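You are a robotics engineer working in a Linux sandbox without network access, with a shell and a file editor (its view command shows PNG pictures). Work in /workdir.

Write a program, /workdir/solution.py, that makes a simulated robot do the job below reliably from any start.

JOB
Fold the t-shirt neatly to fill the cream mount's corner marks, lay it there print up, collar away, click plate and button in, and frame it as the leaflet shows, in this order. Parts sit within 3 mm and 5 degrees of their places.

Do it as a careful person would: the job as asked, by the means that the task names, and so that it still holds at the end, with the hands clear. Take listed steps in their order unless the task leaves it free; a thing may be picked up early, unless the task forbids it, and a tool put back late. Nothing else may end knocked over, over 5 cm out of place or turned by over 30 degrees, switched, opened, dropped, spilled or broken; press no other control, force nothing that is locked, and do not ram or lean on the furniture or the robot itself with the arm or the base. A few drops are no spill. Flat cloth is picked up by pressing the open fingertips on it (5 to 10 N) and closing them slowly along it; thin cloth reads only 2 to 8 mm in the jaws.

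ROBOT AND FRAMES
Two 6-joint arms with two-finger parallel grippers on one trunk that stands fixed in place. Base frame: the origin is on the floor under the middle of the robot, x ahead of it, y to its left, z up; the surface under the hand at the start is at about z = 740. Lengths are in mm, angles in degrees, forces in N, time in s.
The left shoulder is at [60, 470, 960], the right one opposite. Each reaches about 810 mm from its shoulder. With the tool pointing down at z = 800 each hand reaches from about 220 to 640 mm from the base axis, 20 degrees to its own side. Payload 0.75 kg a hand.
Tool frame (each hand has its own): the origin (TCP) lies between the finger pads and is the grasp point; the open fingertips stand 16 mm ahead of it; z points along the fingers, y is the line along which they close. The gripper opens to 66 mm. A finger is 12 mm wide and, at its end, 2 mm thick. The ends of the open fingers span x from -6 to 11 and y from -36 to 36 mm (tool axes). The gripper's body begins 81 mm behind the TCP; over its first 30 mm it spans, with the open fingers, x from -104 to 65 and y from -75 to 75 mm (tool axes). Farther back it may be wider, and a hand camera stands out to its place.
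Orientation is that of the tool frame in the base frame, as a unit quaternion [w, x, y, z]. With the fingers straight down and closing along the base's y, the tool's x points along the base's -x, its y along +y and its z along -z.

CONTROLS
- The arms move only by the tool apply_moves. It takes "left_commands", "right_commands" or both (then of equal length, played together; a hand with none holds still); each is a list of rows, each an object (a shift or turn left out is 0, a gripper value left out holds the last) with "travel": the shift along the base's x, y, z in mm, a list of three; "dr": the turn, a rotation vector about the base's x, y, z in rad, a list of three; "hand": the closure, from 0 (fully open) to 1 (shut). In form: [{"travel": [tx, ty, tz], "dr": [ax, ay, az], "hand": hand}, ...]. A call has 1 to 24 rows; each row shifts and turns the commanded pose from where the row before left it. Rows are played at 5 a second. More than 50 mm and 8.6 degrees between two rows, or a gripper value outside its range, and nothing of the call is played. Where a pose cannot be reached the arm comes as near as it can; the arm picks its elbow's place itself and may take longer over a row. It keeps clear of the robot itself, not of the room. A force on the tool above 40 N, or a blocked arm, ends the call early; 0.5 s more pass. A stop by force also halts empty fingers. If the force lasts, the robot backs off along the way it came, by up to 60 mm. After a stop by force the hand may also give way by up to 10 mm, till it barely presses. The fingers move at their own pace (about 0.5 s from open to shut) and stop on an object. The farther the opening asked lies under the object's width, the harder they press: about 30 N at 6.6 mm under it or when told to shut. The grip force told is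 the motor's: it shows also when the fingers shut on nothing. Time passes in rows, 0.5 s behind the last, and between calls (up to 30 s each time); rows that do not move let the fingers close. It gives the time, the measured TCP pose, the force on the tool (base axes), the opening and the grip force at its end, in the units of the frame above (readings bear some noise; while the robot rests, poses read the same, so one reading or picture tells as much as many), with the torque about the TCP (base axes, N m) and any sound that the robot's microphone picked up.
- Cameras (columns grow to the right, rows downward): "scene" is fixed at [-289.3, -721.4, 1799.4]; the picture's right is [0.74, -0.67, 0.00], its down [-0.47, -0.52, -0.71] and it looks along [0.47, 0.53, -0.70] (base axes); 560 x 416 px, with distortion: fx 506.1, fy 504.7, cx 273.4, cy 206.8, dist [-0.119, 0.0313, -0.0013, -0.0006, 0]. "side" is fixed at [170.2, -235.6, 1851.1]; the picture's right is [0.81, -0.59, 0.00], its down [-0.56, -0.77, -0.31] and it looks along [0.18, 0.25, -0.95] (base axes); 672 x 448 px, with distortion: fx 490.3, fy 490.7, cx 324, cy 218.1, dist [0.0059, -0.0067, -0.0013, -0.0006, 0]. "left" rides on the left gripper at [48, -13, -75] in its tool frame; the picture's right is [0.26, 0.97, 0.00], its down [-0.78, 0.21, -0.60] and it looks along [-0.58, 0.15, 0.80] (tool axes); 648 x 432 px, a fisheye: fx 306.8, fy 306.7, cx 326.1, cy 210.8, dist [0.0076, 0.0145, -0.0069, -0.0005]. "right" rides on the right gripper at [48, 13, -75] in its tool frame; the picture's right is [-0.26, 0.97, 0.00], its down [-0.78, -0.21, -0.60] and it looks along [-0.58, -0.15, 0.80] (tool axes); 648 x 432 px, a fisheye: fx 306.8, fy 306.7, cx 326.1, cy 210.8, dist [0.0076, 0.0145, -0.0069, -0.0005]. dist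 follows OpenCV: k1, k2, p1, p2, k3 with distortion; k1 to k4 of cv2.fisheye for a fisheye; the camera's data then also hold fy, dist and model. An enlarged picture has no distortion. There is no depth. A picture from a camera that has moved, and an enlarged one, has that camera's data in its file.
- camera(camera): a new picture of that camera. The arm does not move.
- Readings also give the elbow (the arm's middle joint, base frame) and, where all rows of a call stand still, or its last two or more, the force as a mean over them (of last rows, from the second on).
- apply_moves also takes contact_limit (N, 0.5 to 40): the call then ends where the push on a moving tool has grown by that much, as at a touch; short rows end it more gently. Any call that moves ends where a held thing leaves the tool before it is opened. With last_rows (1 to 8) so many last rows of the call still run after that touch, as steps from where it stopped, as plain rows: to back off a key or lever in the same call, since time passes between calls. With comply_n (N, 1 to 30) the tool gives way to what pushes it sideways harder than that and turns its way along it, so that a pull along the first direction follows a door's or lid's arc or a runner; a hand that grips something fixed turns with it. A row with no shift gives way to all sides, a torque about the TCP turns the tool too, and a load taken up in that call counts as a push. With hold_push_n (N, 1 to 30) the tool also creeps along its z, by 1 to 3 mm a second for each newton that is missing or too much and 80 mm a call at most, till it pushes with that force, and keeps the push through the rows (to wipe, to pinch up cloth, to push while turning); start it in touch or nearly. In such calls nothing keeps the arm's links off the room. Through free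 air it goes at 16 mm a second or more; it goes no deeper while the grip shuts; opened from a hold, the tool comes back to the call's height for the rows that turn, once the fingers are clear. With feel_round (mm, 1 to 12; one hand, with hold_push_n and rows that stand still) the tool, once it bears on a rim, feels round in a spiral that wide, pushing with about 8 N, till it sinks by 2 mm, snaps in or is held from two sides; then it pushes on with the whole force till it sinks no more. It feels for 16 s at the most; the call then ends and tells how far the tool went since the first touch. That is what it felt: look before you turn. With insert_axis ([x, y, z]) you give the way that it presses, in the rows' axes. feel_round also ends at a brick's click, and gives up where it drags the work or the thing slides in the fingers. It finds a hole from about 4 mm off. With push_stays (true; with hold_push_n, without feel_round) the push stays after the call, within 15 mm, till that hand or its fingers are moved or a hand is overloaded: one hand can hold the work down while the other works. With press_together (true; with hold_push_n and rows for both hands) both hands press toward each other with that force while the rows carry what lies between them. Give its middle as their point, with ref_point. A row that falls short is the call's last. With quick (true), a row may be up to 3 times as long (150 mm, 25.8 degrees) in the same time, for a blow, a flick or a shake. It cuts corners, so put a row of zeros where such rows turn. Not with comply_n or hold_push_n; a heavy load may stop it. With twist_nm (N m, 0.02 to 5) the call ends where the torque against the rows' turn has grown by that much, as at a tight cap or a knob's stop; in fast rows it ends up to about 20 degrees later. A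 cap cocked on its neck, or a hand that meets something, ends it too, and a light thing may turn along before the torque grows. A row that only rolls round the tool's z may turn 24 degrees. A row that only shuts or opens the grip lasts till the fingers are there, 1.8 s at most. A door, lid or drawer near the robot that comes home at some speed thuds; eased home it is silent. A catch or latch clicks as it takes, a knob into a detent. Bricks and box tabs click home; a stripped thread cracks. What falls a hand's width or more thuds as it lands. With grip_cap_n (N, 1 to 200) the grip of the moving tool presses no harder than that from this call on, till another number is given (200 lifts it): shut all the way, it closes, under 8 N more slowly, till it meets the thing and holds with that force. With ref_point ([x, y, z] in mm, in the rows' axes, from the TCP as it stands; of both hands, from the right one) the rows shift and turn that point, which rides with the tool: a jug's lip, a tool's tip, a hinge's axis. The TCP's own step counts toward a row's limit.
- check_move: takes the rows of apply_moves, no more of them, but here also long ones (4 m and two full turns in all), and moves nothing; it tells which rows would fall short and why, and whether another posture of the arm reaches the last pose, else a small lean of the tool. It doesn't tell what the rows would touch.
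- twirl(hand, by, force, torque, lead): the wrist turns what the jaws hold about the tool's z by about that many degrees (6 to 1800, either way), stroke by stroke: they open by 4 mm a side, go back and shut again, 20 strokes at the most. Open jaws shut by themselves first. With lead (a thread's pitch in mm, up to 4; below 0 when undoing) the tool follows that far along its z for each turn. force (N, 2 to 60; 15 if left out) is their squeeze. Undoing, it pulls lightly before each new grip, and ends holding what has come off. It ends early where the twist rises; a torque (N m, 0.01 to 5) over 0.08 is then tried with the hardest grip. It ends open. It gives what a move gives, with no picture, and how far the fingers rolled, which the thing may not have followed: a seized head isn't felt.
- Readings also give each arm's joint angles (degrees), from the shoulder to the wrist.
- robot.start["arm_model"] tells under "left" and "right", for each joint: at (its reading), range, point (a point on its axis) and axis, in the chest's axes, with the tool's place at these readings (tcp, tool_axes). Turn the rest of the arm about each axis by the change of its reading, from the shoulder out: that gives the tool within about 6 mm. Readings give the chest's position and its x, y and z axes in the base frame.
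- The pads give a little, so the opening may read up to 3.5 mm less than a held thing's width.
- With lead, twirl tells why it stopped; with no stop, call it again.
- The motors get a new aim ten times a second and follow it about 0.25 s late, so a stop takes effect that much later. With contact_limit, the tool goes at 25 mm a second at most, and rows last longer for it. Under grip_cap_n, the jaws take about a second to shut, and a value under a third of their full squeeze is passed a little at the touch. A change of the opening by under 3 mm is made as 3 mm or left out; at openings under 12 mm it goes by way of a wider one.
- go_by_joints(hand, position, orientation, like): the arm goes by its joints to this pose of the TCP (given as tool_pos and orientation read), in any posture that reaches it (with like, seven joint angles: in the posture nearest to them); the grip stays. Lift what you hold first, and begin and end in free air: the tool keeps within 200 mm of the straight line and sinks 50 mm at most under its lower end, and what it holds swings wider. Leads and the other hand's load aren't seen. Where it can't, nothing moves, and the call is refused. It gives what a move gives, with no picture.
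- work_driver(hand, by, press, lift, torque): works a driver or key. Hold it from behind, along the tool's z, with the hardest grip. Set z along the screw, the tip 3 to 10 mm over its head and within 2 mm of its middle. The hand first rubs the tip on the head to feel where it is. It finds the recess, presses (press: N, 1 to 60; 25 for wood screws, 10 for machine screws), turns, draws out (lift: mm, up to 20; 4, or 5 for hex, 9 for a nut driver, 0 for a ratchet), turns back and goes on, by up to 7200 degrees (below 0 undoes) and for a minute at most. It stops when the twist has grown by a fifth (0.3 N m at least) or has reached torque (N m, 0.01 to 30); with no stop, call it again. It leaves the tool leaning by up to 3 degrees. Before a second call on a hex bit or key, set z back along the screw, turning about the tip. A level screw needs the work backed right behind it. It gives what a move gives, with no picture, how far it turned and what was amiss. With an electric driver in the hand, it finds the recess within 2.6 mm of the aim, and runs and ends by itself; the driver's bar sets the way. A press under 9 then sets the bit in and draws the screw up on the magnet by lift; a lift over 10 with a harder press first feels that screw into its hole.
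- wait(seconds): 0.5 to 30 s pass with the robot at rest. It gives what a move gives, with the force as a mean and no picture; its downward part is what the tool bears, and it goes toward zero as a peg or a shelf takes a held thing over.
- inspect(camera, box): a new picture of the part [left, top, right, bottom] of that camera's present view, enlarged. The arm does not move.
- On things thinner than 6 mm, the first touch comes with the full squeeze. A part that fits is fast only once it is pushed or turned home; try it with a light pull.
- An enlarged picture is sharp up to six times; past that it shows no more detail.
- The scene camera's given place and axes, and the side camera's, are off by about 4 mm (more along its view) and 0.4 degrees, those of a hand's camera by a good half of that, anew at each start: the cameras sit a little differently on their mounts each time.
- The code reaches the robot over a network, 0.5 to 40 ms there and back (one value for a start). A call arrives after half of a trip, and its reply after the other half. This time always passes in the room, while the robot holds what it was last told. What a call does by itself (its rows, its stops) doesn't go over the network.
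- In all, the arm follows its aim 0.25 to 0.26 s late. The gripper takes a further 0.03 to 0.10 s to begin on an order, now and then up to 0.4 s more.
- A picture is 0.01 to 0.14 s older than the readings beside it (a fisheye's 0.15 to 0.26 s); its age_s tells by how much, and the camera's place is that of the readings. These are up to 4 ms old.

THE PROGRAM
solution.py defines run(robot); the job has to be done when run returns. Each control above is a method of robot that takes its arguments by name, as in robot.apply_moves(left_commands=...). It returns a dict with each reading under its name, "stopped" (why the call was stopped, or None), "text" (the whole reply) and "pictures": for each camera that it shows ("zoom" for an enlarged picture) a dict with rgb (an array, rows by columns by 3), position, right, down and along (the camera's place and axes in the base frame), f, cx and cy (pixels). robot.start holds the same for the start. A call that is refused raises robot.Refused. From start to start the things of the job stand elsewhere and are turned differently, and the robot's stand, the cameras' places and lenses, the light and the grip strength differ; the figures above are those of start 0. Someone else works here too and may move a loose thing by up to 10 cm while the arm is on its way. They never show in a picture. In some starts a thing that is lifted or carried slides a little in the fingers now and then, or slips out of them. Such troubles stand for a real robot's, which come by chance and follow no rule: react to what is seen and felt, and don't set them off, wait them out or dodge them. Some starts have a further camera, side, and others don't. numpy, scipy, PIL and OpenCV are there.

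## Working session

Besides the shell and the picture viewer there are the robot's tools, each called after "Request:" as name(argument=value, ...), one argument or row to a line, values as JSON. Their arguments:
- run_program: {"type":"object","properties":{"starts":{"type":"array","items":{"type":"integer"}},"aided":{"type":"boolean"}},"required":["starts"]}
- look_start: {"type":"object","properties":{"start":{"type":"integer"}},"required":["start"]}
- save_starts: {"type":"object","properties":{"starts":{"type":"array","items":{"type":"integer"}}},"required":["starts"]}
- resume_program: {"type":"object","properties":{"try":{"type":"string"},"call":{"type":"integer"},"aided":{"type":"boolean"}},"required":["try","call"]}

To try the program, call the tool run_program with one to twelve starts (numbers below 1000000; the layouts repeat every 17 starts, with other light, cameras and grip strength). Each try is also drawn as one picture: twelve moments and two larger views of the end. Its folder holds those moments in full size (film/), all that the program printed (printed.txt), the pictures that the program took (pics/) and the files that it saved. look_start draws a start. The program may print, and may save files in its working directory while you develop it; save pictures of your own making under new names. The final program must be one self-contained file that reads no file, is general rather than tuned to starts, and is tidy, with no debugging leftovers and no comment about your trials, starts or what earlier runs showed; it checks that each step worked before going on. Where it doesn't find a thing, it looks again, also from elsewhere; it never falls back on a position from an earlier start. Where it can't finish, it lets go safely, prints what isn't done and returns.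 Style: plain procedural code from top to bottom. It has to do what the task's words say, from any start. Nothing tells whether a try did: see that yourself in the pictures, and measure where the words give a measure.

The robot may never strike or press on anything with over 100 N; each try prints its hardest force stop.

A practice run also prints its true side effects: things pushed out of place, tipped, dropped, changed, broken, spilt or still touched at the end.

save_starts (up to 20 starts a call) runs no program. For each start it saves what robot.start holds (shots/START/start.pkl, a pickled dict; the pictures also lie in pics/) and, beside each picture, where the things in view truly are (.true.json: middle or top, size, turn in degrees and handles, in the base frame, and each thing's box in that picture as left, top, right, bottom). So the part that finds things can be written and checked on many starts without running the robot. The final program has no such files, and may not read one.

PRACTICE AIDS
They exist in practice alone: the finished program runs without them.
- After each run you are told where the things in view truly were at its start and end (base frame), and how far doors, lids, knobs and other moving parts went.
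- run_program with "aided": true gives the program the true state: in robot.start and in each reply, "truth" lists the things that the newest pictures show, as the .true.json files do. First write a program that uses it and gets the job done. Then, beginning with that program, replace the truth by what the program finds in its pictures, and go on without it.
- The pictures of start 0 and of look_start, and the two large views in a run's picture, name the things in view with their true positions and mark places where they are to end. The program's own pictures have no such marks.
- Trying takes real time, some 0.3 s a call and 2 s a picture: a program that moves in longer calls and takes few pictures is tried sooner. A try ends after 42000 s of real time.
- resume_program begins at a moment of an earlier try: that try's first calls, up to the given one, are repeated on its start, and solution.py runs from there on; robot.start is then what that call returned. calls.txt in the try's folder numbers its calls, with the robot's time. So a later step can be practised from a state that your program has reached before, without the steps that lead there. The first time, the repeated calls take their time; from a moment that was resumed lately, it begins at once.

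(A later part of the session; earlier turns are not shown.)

Request:
run_program(
  starts=[306,307,308,309,310,311,313,314,315,318,320,321],
  aided=true,
)

```text
start 306: the program ran to its end; ended at 1175 s after 879 calls; force stops 1, the hardest at 49 N; side effects: keepsake holder was pushed out of place; picture: runs/046_start306/film.png
truly, at the start (base frame, mm): yellow baby t-shirt middle [451.0, 34.0, 763.0], its own corners (two of the hem, then the upper outer ends) [[493.0, -27.0, 775.0], [345.0, 8.0, 742.0], [461.0, 130.0, 741.0], [516.0, -16.0, 767.0]], the middle of its top edge [504.0, -27.0, 742.0], 25% lying open; open box frame middle [418.0, 362.0, 764.0], turned -8.0 degrees; keepsake plate middle [308.0, -364.0, 749.0], turned -121.0 degrees; keepsake button middle [310.0, -100.0, 748.0], turned 101.0 degrees; peg holder middle [233.0, -253.0, 744.0], turned -90.0 degrees
truly, at the end (base frame, mm): 
STUCK the button did not click in

start 307: the program ran to its end; ended at 439 s after 355 calls; force stops 0; side effects: keepsake holder was pushed out of place; picture: runs/046_start307/film.png
truly, at the start (base frame, mm): yellow baby t-shirt middle [513.0, 73.0, 763.0], its own corners (two of the hem, then the upper outer ends) [[569.0, 24.0, 775.0], [417.0, 22.0, 742.0], [499.0, 168.0, 741.0], [588.0, 41.0, 767.0]], the middle of its top edge [579.0, 28.0, 742.0], 25% lying open; open box frame middle [546.0, 376.0, 764.0], turned -80.0 degrees; keepsake plate middle [593.0, -114.0, 748.0], turned -100.0 degrees; keepsake button middle [363.0, -365.0, 748.0], turned 170.0 degrees; peg holder middle [333.0, -253.0, 744.0], turned -90.0 degrees
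truly, at the end (base frame, mm): yellow baby t-shirt middle [513.0, 73.0, 763.0], its own corners (two of the hem, then the upper outer ends) [[569.0, 24.0, 775.0], [417.0, 22.0, 742.0], [499.0, 168.0, 741.0], [588.0, 41.0, 767.0]], the middle of its top edge [579.0, 28.0, 742.0], 25% lying open; open box frame middle [546.0, 376.0, 764.0], turned -80.0 degrees; keepsake plate middle [391.0, -248.0, 750.0], turned -90.0 degrees; keepsake button middle [629.0, -248.0, 751.0], turned 105.0 degrees

start 308: the program ran to its end; ended at 2281 s after 1602 calls; force stops 0; side effects: keepsake holder was pushed out of place; picture: runs/046_start308/film.png
truly, at the start (base frame, mm): yellow baby t-shirt middle [536.0, 28.0, 763.0], its own corners (two of the hem, then the upper outer ends) [[577.0, -33.0, 775.0], [430.0, 4.0, 742.0], [546.0, 125.0, 741.0], [601.0, -21.0, 767.0]], the middle of its top edge [589.0, -32.0, 742.0], 25% lying open; open box frame middle [466.0, 253.0, 764.0], turned -93.0 degrees; keepsake plate middle [317.0, -222.0, 748.0], turned 51.0 degrees; keepsake button middle [371.0, -127.0, 748.0], turned -29.0 degrees; peg holder middle [333.0, -353.0, 744.0], turned -90.0 degrees
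truly, at the end (base frame, mm): yellow baby t-shirt middle [536.0, 28.0, 763.0], its own corners (two of the hem, then the upper outer ends) [[577.0, -33.0, 775.0], [430.0, 4.0, 742.0], [546.0, 125.0, 741.0], [601.0, -21.0, 767.0]], the middle of its top edge [589.0, -32.0, 742.0], 25% lying open; open box frame middle [466.0, 253.0, 764.0], turned -93.0 degrees; keepsake plate middle [391.0, -348.0, 750.0], turned -90.0 degrees; keepsake button middle [372.0, -523.0, 752.0], turned -16.0 degrees; peg holder middle [397.0, -468.0, 751.0], turned -115.0 degrees
STUCK the button did not click in

start 309: the program ran to its end; ended at 1069 s after 777 calls; force stops 0; side effects: keepsake holder was pushed out of place; picture: runs/046_start309/film.png
truly, at the start (base frame, mm): yellow baby t-shirt middle [463.0, 123.0, 763.0], its own corners (two of the hem, then the upper outer ends) [[519.0, 74.0, 775.0], [367.0, 72.0, 742.0], [449.0, 218.0, 741.0], [538.0, 91.0, 767.0]], the middle of its top edge [529.0, 78.0, 742.0], 25% lying open; open box frame middle [541.0, 405.0, 764.0], turned -4.0 degrees; keepsake plate middle [396.0, -79.0, 749.0], turned 90.0 degrees; keepsake button middle [275.0, -337.0, 748.0], turned -88.0 degrees; peg holder middle [283.0, -203.0, 744.0], turned -90.0 degrees
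truly, at the end (base frame, mm): yellow baby t-shirt middle [463.0, 123.0, 763.0], its own corners (two of the hem, then the upper outer ends) [[519.0, 74.0, 775.0], [367.0, 72.0, 742.0], [449.0, 218.0, 741.0], [538.0, 91.0, 767.0]], the middle of its top edge [529.0, 78.0, 742.0], 25% lying open; open box frame middle [541.0, 405.0, 764.0], turned -4.0 degrees; keepsake plate middle [341.0, -198.0, 750.0], turned -90.0 degrees; keepsake button middle [579.0, -198.0, 751.0], turned -35.0 degrees

start 310: the program ran to its end; ended at 620 s after 507 calls; force stops 2, the hardest at 40 N; side effects: keepsake plate on the floor; picture: runs/046_start310/film.png
truly, at the start (base frame, mm): yellow baby t-shirt middle [513.0, -127.0, 763.0], its own corners (two of the hem, then the upper outer ends) [[569.0, -176.0, 775.0], [417.0, -178.0, 742.0], [499.0, -32.0, 741.0], [588.0, -159.0, 767.0]], the middle of its top edge [579.0, -172.0, 742.0], 25% lying open; open box frame middle [529.0, 120.0, 764.0], turned 92.0 degrees; keepsake plate middle [473.0, -260.0, 748.0], turned -100.0 degrees; keepsake button middle [317.0, -188.0, 748.0], turned -140.0 degrees; peg holder middle [333.0, -453.0, 744.0], turned -90.0 degrees
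truly, at the end (base frame, mm): 
STUCK the plate did not click in

start 311: the program ran to its end; ended at 293 s after 273 calls; force stops 0; side effects: none; picture: runs/046_start311/film.png
truly, at the start (base frame, mm): yellow baby t-shirt middle [470.0, -33.0, 763.0], its own corners (two of the hem, then the upper outer ends) [[535.0, -68.0, 774.0], [391.0, -110.0, 752.0], [435.0, 62.0, 741.0], [553.0, -45.0, 767.0]], the middle of its top edge [545.0, -64.0, 742.0], 26% lying open; open box frame middle [450.0, 294.0, 764.0], turned 5.0 degrees; keepsake plate middle [409.0, -146.0, 747.0], turned -103.0 degrees; keepsake button middle [318.0, -327.0, 748.0], turned 86.0 degrees; peg holder middle [283.0, -303.0, 744.0], turned -90.0 degrees; leaflet middle [706.0, 1.0, 873.0], turned -92.0 degrees
truly, at the end (base frame, mm): yellow baby t-shirt middle [470.0, -33.0, 763.0], its own corners (two of the hem, then the upper outer ends) [[535.0, -68.0, 774.0], [391.0, -110.0, 752.0], [435.0, 62.0, 741.0], [553.0, -45.0, 767.0]], the middle of its top edge [545.0, -64.0, 742.0], 26% lying open; open box frame middle [450.0, 294.0, 764.0], turned 5.0 degrees; keepsake plate middle [409.0, -146.0, 747.0], turned -103.0 degrees; keepsake button middle [286.0, -362.0, 757.0], turned -1.0 degrees
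STUCK the button did not click in

start 313: the program ran to its end; ended at 1635 s after 1220 calls; force stops 0; side effects: none; picture: runs/046_start313/film.png
truly, at the start (base frame, mm): yellow baby t-shirt middle [507.0, -26.0, 763.0], its own corners (two of the hem, then the upper outer ends) [[551.0, -85.0, 775.0], [403.0, -55.0, 742.0], [513.0, 71.0, 741.0], [574.0, -73.0, 767.0]], the middle of its top edge [562.0, -85.0, 742.0], 25% lying open; open box frame middle [484.0, 310.0, 764.0], turned -67.0 degrees; keepsake plate middle [329.0, -140.0, 748.0], turned -120.0 degrees; keepsake button middle [292.0, -430.0, 748.0], turned 155.0 degrees; peg holder middle [283.0, -303.0, 744.0], turned -90.0 degrees
truly, at the end (base frame, mm): yellow baby t-shirt middle [507.0, -26.0, 763.0], its own corners (two of the hem, then the upper outer ends) [[551.0, -85.0, 775.0], [403.0, -55.0, 742.0], [513.0, 71.0, 741.0], [574.0, -73.0, 767.0]], the middle of its top edge [562.0, -85.0, 742.0], 25% lying open; open box frame middle [484.0, 310.0, 764.0], turned -67.0 degrees; keepsake plate middle [341.0, -298.0, 750.0], turned -90.0 degrees; keepsake button middle [573.0, -297.0, 758.0], turned -61.0 degrees
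STUCK the button did not click in

start 314: the program ran to its end; ended at 253 s after 222 calls; force stops 0; side effects: none; picture: runs/046_start314/film.png
truly, at the start (base frame, mm): yellow baby t-shirt middle [471.0, -216.0, 763.0], its own corners (two of the hem, then the upper outer ends) [[535.0, -253.0, 774.0], [386.0, -289.0, 745.0], [438.0, -122.0, 741.0], [553.0, -231.0, 767.0]], the middle of its top edge [545.0, -250.0, 742.0], 26% lying open; open box frame middle [428.0, 134.0, 764.0], turned 101.0 degrees; keepsake plate middle [401.0, -323.0, 748.0], turned 39.0 degrees; keepsake button middle [318.0, -117.0, 748.0], turned 48.0 degrees; peg holder middle [283.0, -503.0, 744.0], turned -90.0 degrees; leaflet middle [739.0, -115.0, 873.0], turned -96.0 degrees
truly, at the end (base frame, mm): yellow baby t-shirt middle [471.0, -216.0, 763.0], its own corners (two of the hem, then the upper outer ends) [[535.0, -253.0, 774.0], [386.0, -289.0, 745.0], [438.0, -122.0, 741.0], [553.0, -231.0, 767.0]], the middle of its top edge [545.0, -250.0, 742.0], 26% lying open; open box frame middle [428.0, 134.0, 764.0], turned 101.0 degrees; keepsake plate middle [401.0, -323.0, 748.0], turned 39.0 degrees; keepsake button middle [579.0, -498.0, 751.0], turned -13.0 degrees; peg holder middle [279.0, -500.0, 744.0], turned -99.0 degrees

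start 315: the program ran to its end; ended at 1034 s after 764 calls; force stops 1, the hardest at 40 N; side effects: keepsake holder was pushed out of place; picture: runs/046_start315/film.png
truly, at the start (base frame, mm): yellow baby t-shirt middle [558.0, 34.0, 763.0], its own corners (two of the hem, then the upper outer ends) [[622.0, -3.0, 775.0], [474.0, -34.0, 742.0], [525.0, 126.0, 741.0], [638.0, 18.0, 767.0]], the middle of its top edge [632.0, 3.0, 742.0], 25% lying open; open box frame middle [482.0, 337.0, 764.0], turned 70.0 degrees; keepsake plate middle [387.0, -53.0, 748.0], turned -170.0 degrees; keepsake button middle [286.0, -380.0, 748.0], turned -54.0 degrees; peg holder middle [333.0, -253.0, 744.0], turned -90.0 degrees
truly, at the end (base frame, mm): yellow baby t-shirt middle [558.0, 34.0, 763.0], its own corners (two of the hem, then the upper outer ends) [[622.0, -3.0, 775.0], [474.0, -34.0, 742.0], [525.0, 126.0, 741.0], [638.0, 18.0, 767.0]], the middle of its top edge [632.0, 3.0, 742.0], 25% lying open; open box frame middle [482.0, 337.0, 764.0], turned 70.0 degrees; keepsake plate middle [391.0, -248.0, 750.0], turned -90.0 degrees; keepsake button middle [629.0, -248.0, 751.0], turned 68.0 degrees

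start 318: the program ran to its end; ended at 466 s after 433 calls; force stops 1, the hardest at 40 N; side effects: keepsake button on the floor; picture: runs/046_start318/film.png
truly, at the start (base frame, mm): yellow baby t-shirt middle [463.0, 123.0, 763.0], its own corners (two of the hem, then the upper outer ends) [[519.0, 74.0, 775.0], [367.0, 72.0, 742.0], [449.0, 218.0, 741.0], [538.0, 91.0, 767.0]], the middle of its top edge [529.0, 78.0, 742.0], 25% lying open; open box frame middle [491.0, 405.0, 764.0], turned 97.0 degrees; keepsake plate middle [543.0, -59.0, 748.0], turned 2.0 degrees; keepsake button middle [302.0, -327.0, 748.0], turned -3.0 degrees; peg holder middle [283.0, -203.0, 744.0], turned -90.0 degrees
truly, at the end (base frame, mm): yellow baby t-shirt middle [463.0, 123.0, 763.0], its own corners (two of the hem, then the upper outer ends) [[519.0, 74.0, 775.0], [367.0, 72.0, 742.0], [449.0, 218.0, 741.0], [538.0, 91.0, 767.0]], the middle of its top edge [529.0, 78.0, 742.0], 25% lying open; open box frame middle [491.0, 405.0, 764.0], turned 97.0 degrees; keepsake plate middle [285.0, -158.0, 747.0], turned 90.0 degrees; keepsake button middle [301.0, -783.0, 12.0], turned -142.0 degrees
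STUCK the plate did not click in

start 320: the program ran to its end; ended at 1345 s after 982 calls; force stops 1, the hardest at 40 N; side effects: keepsake holder was pushed out of place; picture: runs/046_start320/film.png
truly, at the start (base frame, mm): yellow baby t-shirt middle [555.0, -116.0, 763.0], its own corners (two of the hem, then the upper outer ends) [[609.0, -166.0, 775.0], [458.0, -164.0, 742.0], [543.0, -19.0, 741.0], [629.0, -149.0, 767.0]], the middle of its top edge [620.0, -163.0, 742.0], 25% lying open; open box frame middle [553.0, 200.0, 764.0], turned -2.0 degrees; keepsake plate middle [393.0, -148.0, 748.0], turned 61.0 degrees; keepsake button middle [359.0, -270.0, 748.0], turned 39.0 degrees; peg holder middle [383.0, -403.0, 744.0], turned -90.0 degrees
truly, at the end (base frame, mm): yellow baby t-shirt middle [555.0, -116.0, 763.0], its own corners (two of the hem, then the upper outer ends) [[609.0, -166.0, 775.0], [458.0, -164.0, 742.0], [543.0, -19.0, 741.0], [629.0, -149.0, 767.0]], the middle of its top edge [620.0, -163.0, 742.0], 25% lying open; open box frame middle [553.0, 200.0, 764.0], turned -2.0 degrees; keepsake plate middle [441.0, -398.0, 750.0], turned -90.0 degrees; keepsake button middle [689.0, -398.0, 758.0], turned 16.0 degrees; peg holder middle [436.0, -493.0, 753.0], turned -130.0 degrees
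STUCK the button did not click in

start 321: the program ran to its end; ended at 444 s after 354 calls; force stops 0; side effects: keepsake holder was pushed out of place; picture: runs/046_start321/film.png
truly, at the start (base frame, mm): yellow baby t-shirt middle [501.0, -27.0, 763.0], its own corners (two of the hem, then the upper outer ends) [[560.0, -72.0, 775.0], [409.0, -84.0, 742.0], [480.0, 68.0, 741.0], [579.0, -53.0, 767.0]], the middle of its top edge [571.0, -68.0, 742.0], 25% lying open; open box frame middle [515.0, 319.0, 764.0], turned -91.0 degrees; keepsake plate middle [286.0, -33.0, 748.0], turned -102.0 degrees; keepsake button middle [300.0, -129.0, 748.0], turned 156.0 degrees; peg holder middle [283.0, -303.0, 744.0], turned -90.0 degrees
truly, at the end (base frame, mm): yellow baby t-shirt middle [501.0, -27.0, 763.0], its own corners (two of the hem, then the upper outer ends) [[560.0, -72.0, 775.0], [409.0, -84.0, 742.0], [480.0, 68.0, 741.0], [579.0, -53.0, 767.0]], the middle of its top edge [571.0, -68.0, 742.0], 25% lying open; open box frame middle [515.0, 319.0, 764.0], turned -91.0 degrees; keepsake plate middle [341.0, -298.0, 750.0], turned -90.0 degrees; keepsake button middle [579.0, -298.0, 751.0], turned 129.0 degrees
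```

```bash
cd /workdir; for s in 307 321; do W=135 tools/g 46 '^(\{|part|down|held|hole|try|placed|pressed|MISSED|stood|STUCK|UNREACH)|STOP' $s; done | cut -c1-135
```

```text
== 046_start307
{cap: 5, deeper: 0, peck: 3}
part button [-147.2 -115.9 7. ] [ 0. -0.] 93.4 TRUE tilt 0 err [-0.2 1.1 -0.5]
down [0.4 0.2 1.2]
held button [-0.2 -1. -9.6] [ 1.5 0.2 -9.6] [-0. -0.8 -0. ] TRUE tilt 1 err [-0.1 1.1 -2.1]
held button [ 1.5 0.2 -9.6] [ 1.4 -0.2 -9.7] [ 0. -0.1 0. ] TRUE tilt 2 err [ 0.6 0.7 -1.3]
hole [0.4 0.4]
try [0.2 7.4] [ 0.8 7.8 -2.1] 0
try [-0.1 -0. ] [ 0.9 0.5 -2.8] 0
try [ 1.8 -0.2] [ 3.5 0.6 -2.6] 0
try [0.5 1. ] [ 2. 1.7 -3.3] 0
try [-1.6 0.5] [-1.2 0.3 -7. ] 0
placed button (([-2.6, -0. , -0.8]), 0.0, 104.4, np.float64(0.4), TRUE tilt 0 err [ 0.4 0. -0.3])
part button [-179.3 -64.5 8.8] [ 0. -0.] 104.4 TRUE tilt 0 err [ 0.7 0.5 -0.7]
down [ 0.8 -0.4 -0.6]
held button [ 1.6 0.4 -9.7] [ 4.6 -0.3 -10. ] [-0. -0.5 -0. ] TRUE tilt 0 err [-0.2 0.3 -1.9]
stood [ 0.4 -0.3 2. ]
part button [-139.4 -169.3 8.8] [-0. -0.] 83.9 TRUE tilt 5 err [ 0.6 1.7 -2.7]
down [ 0.9 -2.1 -0.8]
held button [ 1.4 -0. -9.8] [ 2.3 -0. -11.2] [-0. -4.8 -0. ] TRUE tilt 5 err [ 0.3 1.1 -1.9]
held button [ 2.3 -0. -11.2] [ 2.4 -0.1 -11. ] [ 0. -0.3 0. ] TRUE tilt 0 err [ 0.5 0.4 -1.2]
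hole None
try [-0. 6.7] [-0.2 6.5 -5.9] 0
try [ 0.3 -0.2] [ 1.7 0.3 -9.2] 0
placed button (([ 1.9, -0.3, -0.8]), 0.0, 104.4, np.float64(0.2), TRUE tilt 0 err [-0.1 -0.3 -0.3])
part button [-174.6 -64.9 8.8] [ 0. -0.] 104.4 TRUE tilt 0 err [ 0.4 0.1 -0.7]
down [0.4 1.8 0.4]
held button [ 1.7 1.1 -9.2] [ 1.2 -0.3 -9.3] [-0. -0.3 0. ] TRUE tilt 5 err [-0.3 1.2 -1.7]
stood [-0.1 -0.8 2.3]
part button [-139.2 -170.5 9. ] [-0. -0.] 83.7 TRUE tilt 5 err [ 0.8 1.5 -2.5]
down [ 0.9 0.3 -1.5]
held button [ 1.5 -1.4 -9.9] [ 2.7 -0. -11.1] [-0. -3.9 -0. ] TRUE tilt 5 err [ 0. 0.7 -1.8]
held button [ 2.7 -0. -11.1] [ 2.9 -0.1 -10.7] [-0. -0.8 0. ] TRUE tilt 1 err [ 0.1 0.6 -1.6]
hole None
try [-0.1 7.4] [-0.4 7.1 -7.1] 0
try [ 0.5 -0.1] [ 1.8 0.6 -9. ] 0
try [3.3 1.1] [ 2.6 0.6 -9.4] 0
try [0.9 1. ] [ 1.3 1.2 -9.7] 0
try [-1.4 0.8] [ -1.5 0.5 -10. ] 0
placed button (([-1.2, -0.2, -0.8]), 0.0, 104.4, np.float64(0.3), TRUE tilt 0 err [-0.2 -0.2 -0.3])
part plate [ 84.1 133.6 7.3] [ 0.2 -0.3] -100.0 TRUE tilt 0 err [ 1.1 -0.4 -0.2]
down [-1.2 -3.7 -4. ]
held plate [ 1.6 2.3 -5.2] [-2.9 -0.4 -9.2] [-0.1 -1.1 -0.3] TRUE tilt 0 err [ 1.4 1.6 -1.9]
hole None
try [0.2 7.4] [ 1.1 7. -6.9] 0
try [-0.4 -0.3] [ 2. 0.8 -10. ] 0
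placed plate (([ 3. , -0.6, -5.5]), 38.0, -94.3, 0, TRUE tilt 38 err [ 0.8 -0.1 -0.2])
part plate [-173.9 34.5 4.3] [35.2 -3.1] -94.3 TRUE tilt 38 err [ 0.9 -0.1 -0.4]
down [ 0.4 -1. -2.8]
stood [-1.9 -0.7 0.2]
part plate [ -63.7 -231.3 6.4] [-0.5 0.3] -89.1 TRUE tilt 0 err [-0.6 -0.3 -1.1]
down [-0.7 -2.8 2.1]
held plate [ 4.6 -2. -7.6] [ 4.6 0.8 -7.9] [11.4 -0.3 -0.2] TRUE tilt 12 err [-1.1 -0.8 -1.6]
held plate [ 4.6 0.8 -7.9] [ 4.7 -0.3 -10. ] [-2.8 -0.2 -0.3] TRUE tilt 3 err [-0.1 -1. -1.2]
hole None
try [0. 7.1] [-0. 6. -6.2] 0
try [0.6 0.1] [ 0.9 -0.1 -10.1] 0
placed plate (([ 0.9, 0.3, -2.5]), 0.8, -89.8, 0, TRUE tilt 1 err [0. 0.3 0.1])
part plate [-175.2 35.7 6.3] [ 0.2 -1.4] -89.7 TRUE tilt 1 err [ 0.7 0.9 -1.2]
down [0.7 0.6 0.3]
held plate [ 1.7 -0.6 -8.5] [ 2.8 -0.1 -9.7] [ 0.4 0.9 -0.5] TRUE tilt 1 err [ 0.5 0.2 -0.3]
held plate [ 2.8 -0.1 -9.7] [ 2.9 -0.5 -9.7] [ 0.4 -0.2 -0.4] TRUE tilt 1 err [ 0.6 0.1 -0.5]
hole [0.6 0.2]
try [-0.7 5.9] [-0.2 5.9 -1. ] 0
try [-0.4 0.3] [-0.1 -0.1 -6.5] 0
placed plate (([0.5, 0.3, 0.3]), 1.1, -89.9, 0, TRUE tilt 0 err [ 0.4 0.4 -1.2])
pressed 17 [-0.9 1. -0.6] 1
placed plate (([0.2, 0.4, 0. ]), 0.0, -90.0, 0, TRUE tilt 0 err [0.2 0.4 0.5])
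part button [-178.9 -64.2 8.7] [ 0. -0.] 104.4 TRUE tilt 0 err [ 0.1 0.8 -0.8]
down [0.2 0.8 0. ]
held button [ 0.4 0.7 -9.5] [-0. -0.4 -9. ] [-0. -0.2 -0. ] TRUE tilt 1 err [ 0.1 0.6 -1.8]
held button [-0. -0.4 -9. ] [ 2.6 0.2 -9.7] [-0. -1.5 -0. ] TRUE tilt 13 err [ 1.1 -0.5 -1.5]
hole [-0.3 -0.6]
try [0.4 6.7] [1.5 6.9 0.4] 1
try [-3.6 -1.3] [-0.8 -1.4 -2.8] 1
placed button (([ 1.8, 0. , -1.3]), 0.0, 21.1, np.float64(0.7), TRUE tilt 0 err [ 1.8 -1. -2.8])
pressed 17 [-1.1 0. 0.1] 1
placed button (([ 1.6, -0.1, -1.9]), 0.0, 21.1, np.float64(1.4), TRUE tilt 0 err [ 1.6 -0.1 -2.4])
== 046_start321
{cap: 5, deeper: -2, peck: 1}
part button [-159.1 168.5 7. ] [-0. -0.] 55.2 TRUE tilt 0 err [ 0.9 -0.5 -0.5]
down [ 0.1 -0.2 -0.1]
held button [ 2.5 -0.1 -7.6] [ 3.9 -0.3 -8.3] [-0. -1.1 0. ] TRUE tilt 1 err [ 0.7 -2. -1.2]
held button [ 3.9 -0.3 -8.3] [ 3.8 0. -8.2] [-0. 0.9 0. ] TRUE tilt 1 err [-0.3 -0.3 -1.2]
hole [-0.5 -0.9]
try [-0.4 7.6] [-0.5 8.2 -2.2] 0
try [ 0.2 -0.1] [ 0. 2.2 -4.8] 0
try [1.3 0.3] [ 0.7 -0.2 -5.1] 0
placed button (([-0.7, 4.4, 2.7]), 31.8, 105.0, np.float64(3.6), TRUE tilt 33 err [-0.6 0.1 -2.5])
part button [-177.9 -59.6 11.6] [-7.8 29. ] 105.0 TRUE tilt 33 err [-0.8 1.1 -3.7]
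down [ 0.4 -1.2 -0. ]
held button [ 0.6 -0.4 -8.1] [ 2.7 -1.1 -9. ] [-0. -2.6 0. ] TRUE tilt 33 err [-0.6 -0.3 -2.6]
stood [ 0.9 -1.4 -1.2]
part button [-139.3 -171.2 7. ] [-0. -0.] 74.5 TRUE tilt 0 err [ 0.7 2.8 -1.5]
down [0.6 0.2 0.4]
held button [ 1.8 -2.7 -8. ] [ 4.8 0. -8.9] [-0. 1. 0.] TRUE tilt 7 err [-1.1 0.1 -1.5]
held button [ 4.8 0. -8.9] [ 4.7 -0.2 -8.6] [0. 0.7 0. ] TRUE tilt 7 err [-0.7 -0.7 -1. ]
hole [-0.3 -1.3]
try [-0.8 7.5] [ 0.5 9.2 -2.8] 0
try [-2.7 -0.1] [-0.6 0.7 -6.9] 0
placed button (([-2.4, -0.6, -0.5]), 0.0, 100.9, np.float64(0.3), TRUE tilt 0 err [-0.4 -0.6 -0. ])
part button [-179.3 -65.1 9.1] [ 0. -0.] 100.9 TRUE tilt 0 err [-0.3 -0.1 -0.4]
down [ 0.5 0.2 -0.5]
held button [ 0.8 -1.1 -8. ] [ 4. -0.3 -8.7] [-0. -1.8 -0. ] TRUE tilt 0 err [-0.8 0.8 -1.5]
stood [0.9 1. 1.5]
part button [-139.8 -168.8 8.4] [-0. -0.] 75.2 TRUE tilt 5 err [ 0.2 2.2 -4.1]
down [ 0.5 -1. -0.2]
held button [ 1.7 0.3 -7.7] [ 3. -0.3 -9.9] [-0. -5.3 -0. ] TRUE tilt 5 err [-0.7 1.6 -2.3]
held button [ 3. -0.3 -9.9] [ 2.7 -0.4 -9.7] [ 0. -0.6 0. ] TRUE tilt 1 err [-0.9 0.5 -1. ]
hole None
try [-0. 7.2] [ 0.5 6.9 -6.1] 0
try [-0. -0.9] [ 0.8 -1. -8.8] 0
try [-0.2 0.5] [-0.2 1.1 -8.8] 0
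try [0.5 1.4] [ 2.1 2.2 -9. ] 0
placed button (([ 2.5, 1.8, -0.4]), 0.0, 100.9, np.float64(0.2), TRUE tilt 0 err [-0.5 -0.2 0.1])
part plate [-172.4 266.8 7.1] [ 0.2 -1.3] -101.2 TRUE tilt 38 err [ 19.6 -43. 0.6]
down [0.4 1.3 1.7]
MISSED 0.0
part plate [-187.3 321.8 5.4] [35.6 -1.9] -92.9 TRUE tilt 38 err [ 2.4 -1.9 0.8]
down [ 2.3 -1. -0.7]
held plate [ 3.1 -1.8 -8.6] [ 4.2 -0.8 -9. ] [ 1.3 -0.9 0.2] TRUE tilt 27 err [ 1.1 0.3 -0.8]
stood [ 1.4 -1. -0.6]
part plate [ -70.3 -231. 4.8] [-35.4 -0.4] -89.6 TRUE tilt 38 err [-2. 1.1 0.1]
UNREACHABLE right 1 [ 388.9 -532.4 749. ] [-15. 17.9 136.9 34. 11.9 42.7 9.9]
down [1.3 0.6 0.4]
UNREACHABLE right 0 [ 388.9 -532.4 749. ] [-15. 17.9 136.9 34. 11.9 42.7 9.9]
UNREACHABLE right 0 [ 388.9 -532.4 749. ] [-15. 17.9 136.9 34. 11.9 42.7 9.9]
held plate [ 3.1 -4. -4.5] [ 1.2 -0.7 -5. ] [-5.5 -1.6 -0.3] TRUE tilt 20 err [-0.6 -0.1 -0.8]
held plate [ 1.2 -0.7 -5. ] [ 0.9 -0.7 -5.1] [-5. 0. -0.3] TRUE tilt 5 err [-1. -2.1 0.5]
hole None
try [-0.6 5.2] [ 1. 6.2 -5.6] 0
try [-2.4 -0.5] [ 1.5 1.5 -7.9] 0
try [0.8 0.9] [ 2.9 2.8 -8.7] 0
placed plate (([ 6.7, 3. , -4.9]), 38.5, -92.5, 0, TRUE tilt 38 err [-0.6 -1.8 0.5])
part plate [-169.4 37.8 4.7] [35.7 -2.1] -92.6 TRUE tilt 38 err [ 0.3 -1.9 0.1]
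down [-0.1 1.2 0.1]
hole [-0.2 -1.1]
try [-2.6 6.2] [-0.9 7.3 -1.9] 0
try [-0.2 1.3] [ 0.8 1.8 -2.4] 0
try [1.5 0.3] [ 2.6 1.5 -3.2] 0
try [0.6 1. ] [ 1.8 2. -5.1] 0
placed plate (([-0.6, -0. , 0.5]), 1.4, -90.0, 0, TRUE tilt 0 err [-0.6 -0.8 -1. ])
pressed 17 [-0.3 0.9 0.4] 1
placed plate (([-0.2, -0.4, 0.1]), 0.8, -90.0, 0, TRUE tilt 0 err [-0.3 -0.3 0.6])
part button [-177.1 -64.6 9.1] [ 0. -0.] 100.9 TRUE tilt 0 err [-1.1 -0.6 -0.4]
down [-0.5 0.4 0.3]
held button [ 2.2 -2.1 -8.2] [ 1.3 -0.8 -6.9] [0. 7.5 0. ] TRUE tilt 11 err [-0. 0.6 -1.9]
held button [ 1.3 -0.8 -6.9] [ 3. -0.5 -8.4] [ 0. -5.3 0. ] TRUE tilt 8 err [ 0.5 -1.6 -1.1]
hole [-0. -0.7]
try [0.5 7.1] [ 1.3 7. -1.5] 1
try [-1.2 1.2] [ 0.9 1.8 -1.4] 1
try [1.7 0.1] [ 1.8 0.4 -2.4] 1
try [0.2 1.3] [ 1.3 0.5 -2.4] 1
try [-2.5 0.4] [-0. -0.2 -5.4] 1
placed button (([ 1.6, -0.8, -1.5]), 0.1, 18.4, np.float64(1.1), TRUE tilt 0 err [ 1.6 -0.8 -3. ])
pressed 17 [0.8 0.9 2.1] 1
placed button (([ 0.7, -0.3, -1.9]), 0.1, 18.4, np.float64(1.4), TRUE tilt 0 err [ 0.7 -0.3 -2.4])
```

```bash
cd /workdir; ls; wc -l dev/*.py; cat tools/g tools/b; ls runs | tail -30
```

```text
__pycache__
dev
old
pics
runs
shots
solution.py
start0
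tools
   67 dev/an.py
  282 dev/base.py
  116 dev/devtools.py
   18 dev/geo.py
  168 dev/p_1vision.py
  184 dev/p_2calib.py
  146 dev/p_3things.py
  290 dev/p_4parts.py
  113 dev/p_5frame.py
  131 dev/p_6shirt.py
  258 dev/p_7fold.py
   30 dev/p_8run.py
 1803 total
#!/bin/bash
# tools/g RUN regex [start]: matching log lines
for d in /workdir/runs/$(printf %03d $1)_start${3:-*}; do echo "== $(basename $d)"; grep -E "$2" $d/log.txt | sed -E "s/apply_moves//; s/_commands//g; s/'//g; s/array//g; s/ +/ /g; s/real [^ ]*//; s/\(the readings are from after the stop\)//; s/; the commanded pose is now the measured one//g; s/ STOP .*/ STOP/; s/([0-9]\.[0-9])[0-9]+/\1/g" | cut -c1-${W:-170}; tail -n 4 $d/printed.txt; done
#!/bin/bash
# usage: tools/b exp.py  (experiment on stdin if no file)
cd /workdir
cat dev/base.py $(ls dev/p_*.py 2>/dev/null) dev/devtools.py > solution.py
cat >> solution.py
python3 -m py_compile solution.py && date
039_start287
040_start287
041_start287
042_start287
043_start287
044_start287
045_start289
045_start290
045_start291
045_start292
045_start293
045_start294
045_start297
045_start298
045_start301
045_start302
045_start303
045_start304
046_start306
046_start307
046_start308
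046_start309
046_start310
046_start311
046_start313
046_start314
046_start315
046_start318
046_start320
046_start321
```

```bash
cd /workdir; cat dev/base.py
```

```text
"""Folds the t-shirt onto the mount, clicks plate and button in and sets the frame round it."""
import re
from types import SimpleNamespace

import cv2
import numpy as np
from scipy.optimize import least_squares
from scipy.spatial import cKDTree
from scipy.spatial.transform import Rotation

HANDS = ('left', 'right')
SIDE = {'left': 1, 'right': -1}
UP = np.array([0.0, 0.0, 1.0])
TABLE = 740.0
BOARD = TABLE + 9
TIP = 16.0
UPPER_ARM, FOREARM, WRIST, ELBOW_SET = 305.9, 300.0, 199.8, 11.3
STIFFNESS = 1000 * np.array([230, 230, 200, 80, 80, 80])

robot = None
S = SimpleNamespace()


class Stuck(Exception):
    """A step of the job could not be done."""


# ---------------------------------------------------------------- geometry

def vec(*a):
    return np.array(a, float)


def norm(v):
    return float(np.linalg.norm(v))


def unit(v):
    return np.asarray(v, float) / max(norm(v), 1e-9)


def turn(rotation_vector):
    return Rotation.from_rotvec(rotation_vector).as_matrix()


def rotvec(R):
    return Rotation.from_matrix(R).as_rotvec()


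def about_up(angle):
    return turn(UP * np.radians(angle))


def heading(angle):
    return about_up(angle)[:, 0]


def angle_of(v):
    return float(np.degrees(np.arctan2(v[1], v[0])))


def nearest(angle, to, period=180):
    return to + (angle - to + period / 2) % period - period / 2


def level(p, z=TABLE):
    return vec(p[0], p[1], z)


def attitude(yaw=0.0, lean=(0.0, 0.0)):
    """Fingers down, turned by yaw from closing along y, tips leaning toward lean (degrees, in x and y)."""
    return turn(np.radians([lean[1], -lean[0], 0.0])) @ about_up(yaw) @ np.diag([-1.0, 1.0, -1.0])


# ---------------------------------------------------------------- the arms

def shoulder(hand):
    return vec(60, 470 * SIDE[hand], 960)


def bearing(hand, p):
    return angle_of(np.asarray(p, float) - shoulder(hand))


def posture(hand, p, R):
    """Elbow and wrist for a tool pose, and the arm's margin to being stretched out or straight in the wrist."""
    wrist = p - WRIST * R[:, 2]
    w = wrist - shoulder(hand)
    d, outward = norm(w), unit(level(w, 0))
    spread = np.arccos(np.clip((UPPER_ARM ** 2 + d * d - FOREARM ** 2) / (2 * UPPER_ARM * d), -1, 1))
    tilt = np.arctan2(norm(w[:2]), w[2]) - spread
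    elbow = shoulder(hand) + UPPER_ARM * (np.sin(tilt) * outward + np.cos(tilt) * UP)
    forearm_lean, tool_lean = (np.degrees(np.arctan2(v @ outward, -v[2])) for v in (wrist - elbow, R[:, 2]))
    return elbow, wrist, min(UPPER_ARM + FOREARM - 4 - d, 4 * (67 + ELBOW_SET - np.degrees(tilt)), forearm_lean - tool_lean)


def arm_effects(hand, p, R, point):
    """Shift of a point on the tool and turn of the tool, for a radian of each joint and a mm of the arm's foot."""
    elbow, wrist, _ = posture(hand, p, R)
    across, forearm = heading(bearing(hand, wrist) + 90), unit(wrist - elbow)
    axes = [(shoulder(hand), UP), (shoulder(hand), across), (elbow, across), (wrist, forearm),
            (wrist, unit(np.cross(forearm, R[:, 2]))), (wrist, R[:, 2])]
    return np.c_[np.transpose([np.r_[np.cross(axis, point - origin), axis] for origin, axis in axes]), np.eye(6, 3)]


def offset_pose(hand, p, R, sign):
    """From a pose as read to the true one (sign 1) or back (sign -1)."""
    x = sign * arm_effects(hand, p, R, p) @ S.arm_error[hand]
    return p + x[:3], turn(x[3:]) @ R


def read_pose(hand):
    w, x, y, z = S.now[hand + '_orientation']
    return vec(*S.now[hand + '_tool_pos']), Rotation.from_quat([x, y, z, w]).as_matrix()


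def pose(hand):
    """True place of the fingertips' middle, and attitude."""
    p, R = offset_pose(hand, *read_pose(hand), 1)
    return p + TIP * R[:, 2], R


def tip_of(hand):
    return pose(hand)[0]


def aim_of(hand):
    return S.aim[hand][0]


def force(hand):
    return vec(*S.now[hand + '_contact_force'])


def gap(hand):
    return S.now[hand + '_finger_gap']


def note(reply):
    S.now.update({k: v for k, v in reply.items() if k != 'pictures'})
    S.clicks += bool(re.search(r'heard.*(snap|click)', reply['text']))
    return reply


def command_for(hand, p, R, push):
    """The pose to command so that the arm comes to read p, R while its fingertips push down with a force.

    It leads by the joints' sag, by their friction and by how far they yield to that force.
    """
    J = arm_effects(hand, p, R, p)[:, :6]
    before, Q = S.reading[hand]
    weights = np.repeat([1, 200], 3)
    turned = np.linalg.lstsq(J * weights[:, None], np.r_[p - before, rotvec(R @ Q.T)] * weights, rcond=0.02)[0]
    S.sense[hand], S.reading[hand] = np.clip(S.sense[hand] + np.degrees(turned) / 0.12, -1, 1), (p, R)
    elbow, wrist, _ = posture(hand, p, R)
    reach, forearm = norm((wrist - shoulder(hand))[:2]), norm((wrist - elbow)[:2])
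    sag, play = vec(0, -0.0024 * reach, -0.002 * forearm, 0, 0, 0), vec(0.28, 0.0013 * reach, 0.0019 * forearm, 0.06, 0.12, 0.28)
    yielded = -push * arm_effects(hand, p, R, p + TIP * R[:, 2])[2, :6] / STIFFNESS
    lead = J @ (np.radians(sag + play * S.sense[hand]) + yielded)
    return p + lead[:3], turn(lead[3:]) @ R


def take_stand(hand, keep_aim=False):
    """Reckons the next rows from where the hand has got to."""
    if not keep_aim:
        S.aim[hand], S.push[hand] = pose(hand), 0.0
    S.reading[hand] = read_pose(hand)
    S.sent[hand] = command_for(hand, *read_pose(hand), S.push[hand])


def begin(given):
    global robot
    robot = given
    S.now, S.reading, S.sent, S.aim, S.opening, S.push = {}, {}, {}, {}, {}, {}
    S.sense = {h: np.zeros(6) for h in HANDS}
    S.arm_error = {h: np.zeros(9) for h in HANDS}
    S.lens_error = {name: np.zeros(6) for name in robot.start['pictures']}
    S.cameras = {name: {**c, 'rgb': None, 'size': c['rgb'].shape[1::-1]} for name, c in robot.start['pictures'].items()}
    S.tint = {name: tint_of(c) for name, c in robot.start['pictures'].items()}
    S.clicks = 0
    note(robot.start)
    for h in HANDS:
        take_stand(h)
        S.opening[h] = min(gap(h), 66.0)


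def spare_reach(hand, tip, R):
    return posture(hand, tip - TIP * R[:, 2], R)[2]


def within_reach(hand, tip, R):
    """The attitude, leant outward or inward as little as the arm needs to get to this point."""
    axis, leant = heading(bearing(hand, tip) - 90), []
    for angle in sorted(range(-35, 55), key=abs):
        leant.append(turn(np.radians(angle) * axis) @ R)
        if spare_reach(hand, tip, leant[-1]) > 8:
            return leant[-1]
    return max(leant, key=lambda each: spare_reach(hand, tip, each))


def way(tip=None, R=None, opening=None, push=0.0, speed=240.0, rows=1):
    """A waypoint of the fingertips; place, attitude and opening stay as they are if left out."""
    return SimpleNamespace(state=(tip, R, opening, push), speed=speed, rows=rows)


def plan(legs):
    """Poses, openings and pushes, row by row, for legs that each give a waypoint by hand. The hands keep in step."""
    hands = [h for h in HANDS if any(h in leg for leg in legs)]
    at = {h: (*S.aim[h], S.opening[h], S.push[h]) for h in hands}
    steps = []
    for leg in legs:
        to, n = dict(at), 1
        for h, w in leg.items():
            to[h] = tuple(old if new is None else new for old, new in zip(at[h], w.state))
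            angle = np.degrees(norm(rotvec(to[h][1] @ at[h][1].T)))
            n = max(n, w.rows, int(np.ceil(norm(to[h][0] - at[h][0]) * 5 / w.speed - 1e-6)), int(np.ceil(angle / 8)))
        for s in np.arange(1, n + 1) / n:
            step = {}
            for h in hands:
                tip, opening, push = (at[h][i] + s * (to[h][i] - at[h][i]) for i in (0, 2, 3))
                step[h] = (tip, within_reach(h, tip, turn(s * rotvec(to[h][1] @ at[h][1].T)) @ at[h][1]), opening, push)
            steps.append(step)
        at = to
    return steps


def rows_for(step):
    """Command rows by hand that lead to one planned step, each within a row's limits."""
    moves = {}
    for h, (tip, R, opening, push) in step.items():
        p, Q = command_for(h, *offset_pose(h, tip - TIP * R[:, 2], R, -1), push)
        moves[h] = (p - S.sent[h][0], rotvec(Q @ S.sent[h][1].T), 1 - float(np.clip(opening, 0, 66)) / 66)
        S.sent[h], S.aim[h], S.opening[h], S.push[h] = (p, Q), (tip, R), opening, push
    n = 1 + int(max(max(norm(shift) / 49.9, np.degrees(norm(spin)) / 8.55) for shift, spin, _ in moves.values()))
    return n * [{h: {'travel': (shift / n).tolist(), 'dr': (spin / n).tolist(), 'hand': closure}
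                 for h, (shift, spin, closure) in moves.items()}]


def move(legs, **options):
    """Plays the legs, going on past any step that falls short. False if the robot was stopped."""
    steps = plan(legs)
    hands = list(steps[0])
    while steps:
        rows = [(index, row) for index, step in enumerate(steps) for row in rows_for(step)]
        for played in (rows[first:first + 24] for first in range(0, len(rows), 24)):
            reply = note(robot.apply_moves(**{h + '_commands': [row[h] for _, row in played] for h in hands}, **options))
            short = re.search(r'out of reach.*?row (\d+)', reply['text'])
            if short or reply['stopped']:
                break
        for h in hands:
            take_stand(h, keep_aim=not reply['stopped'])
        if reply['stopped']:
            return False
        steps = steps[played[int(short[1]) - 1 if short else -1][0] + 1:]
    return True


def go(hand, *ways, **options):
    return move([{hand: w} for w in ways], **options)


def go_both(*pairs, **options):
    return move([dict(zip(HANDS, pair)) for pair in pairs], **options)


def settle(*hands, within=1.5, degrees=1.0, rounds=3):
    """Goes on toward their aims till the hands rest there."""
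    for _ in range(rounds):
        off = [h for h in hands if norm((aim_of(h) - tip_of(h)) * (1, 1, 0.6)) > within
               or np.degrees(norm(rotvec(S.aim[h][1] @ pose(h)[1].T))) > degrees]
        if not off or not move([{h: way() for h in off}]):
            break


def home_in(hand, tip, R, within=0.6):
    """Comes down to a pose, each time by the same way, so that the joints' friction errs alike and can be allowed for."""
    aside = 5 * heading(bearing(hand, tip) + 135)
    for _ in range(3):
        go(hand, way(tip + aside + 8 * UP, R), way(), way(tip + 8 * UP), way(tip, speed=20))
        if norm((tip_of(hand) - tip)[:2]) < within:
            break
    S.aim[hand] = level(tip_of(hand), tip[2]), pose(hand)[1]
```

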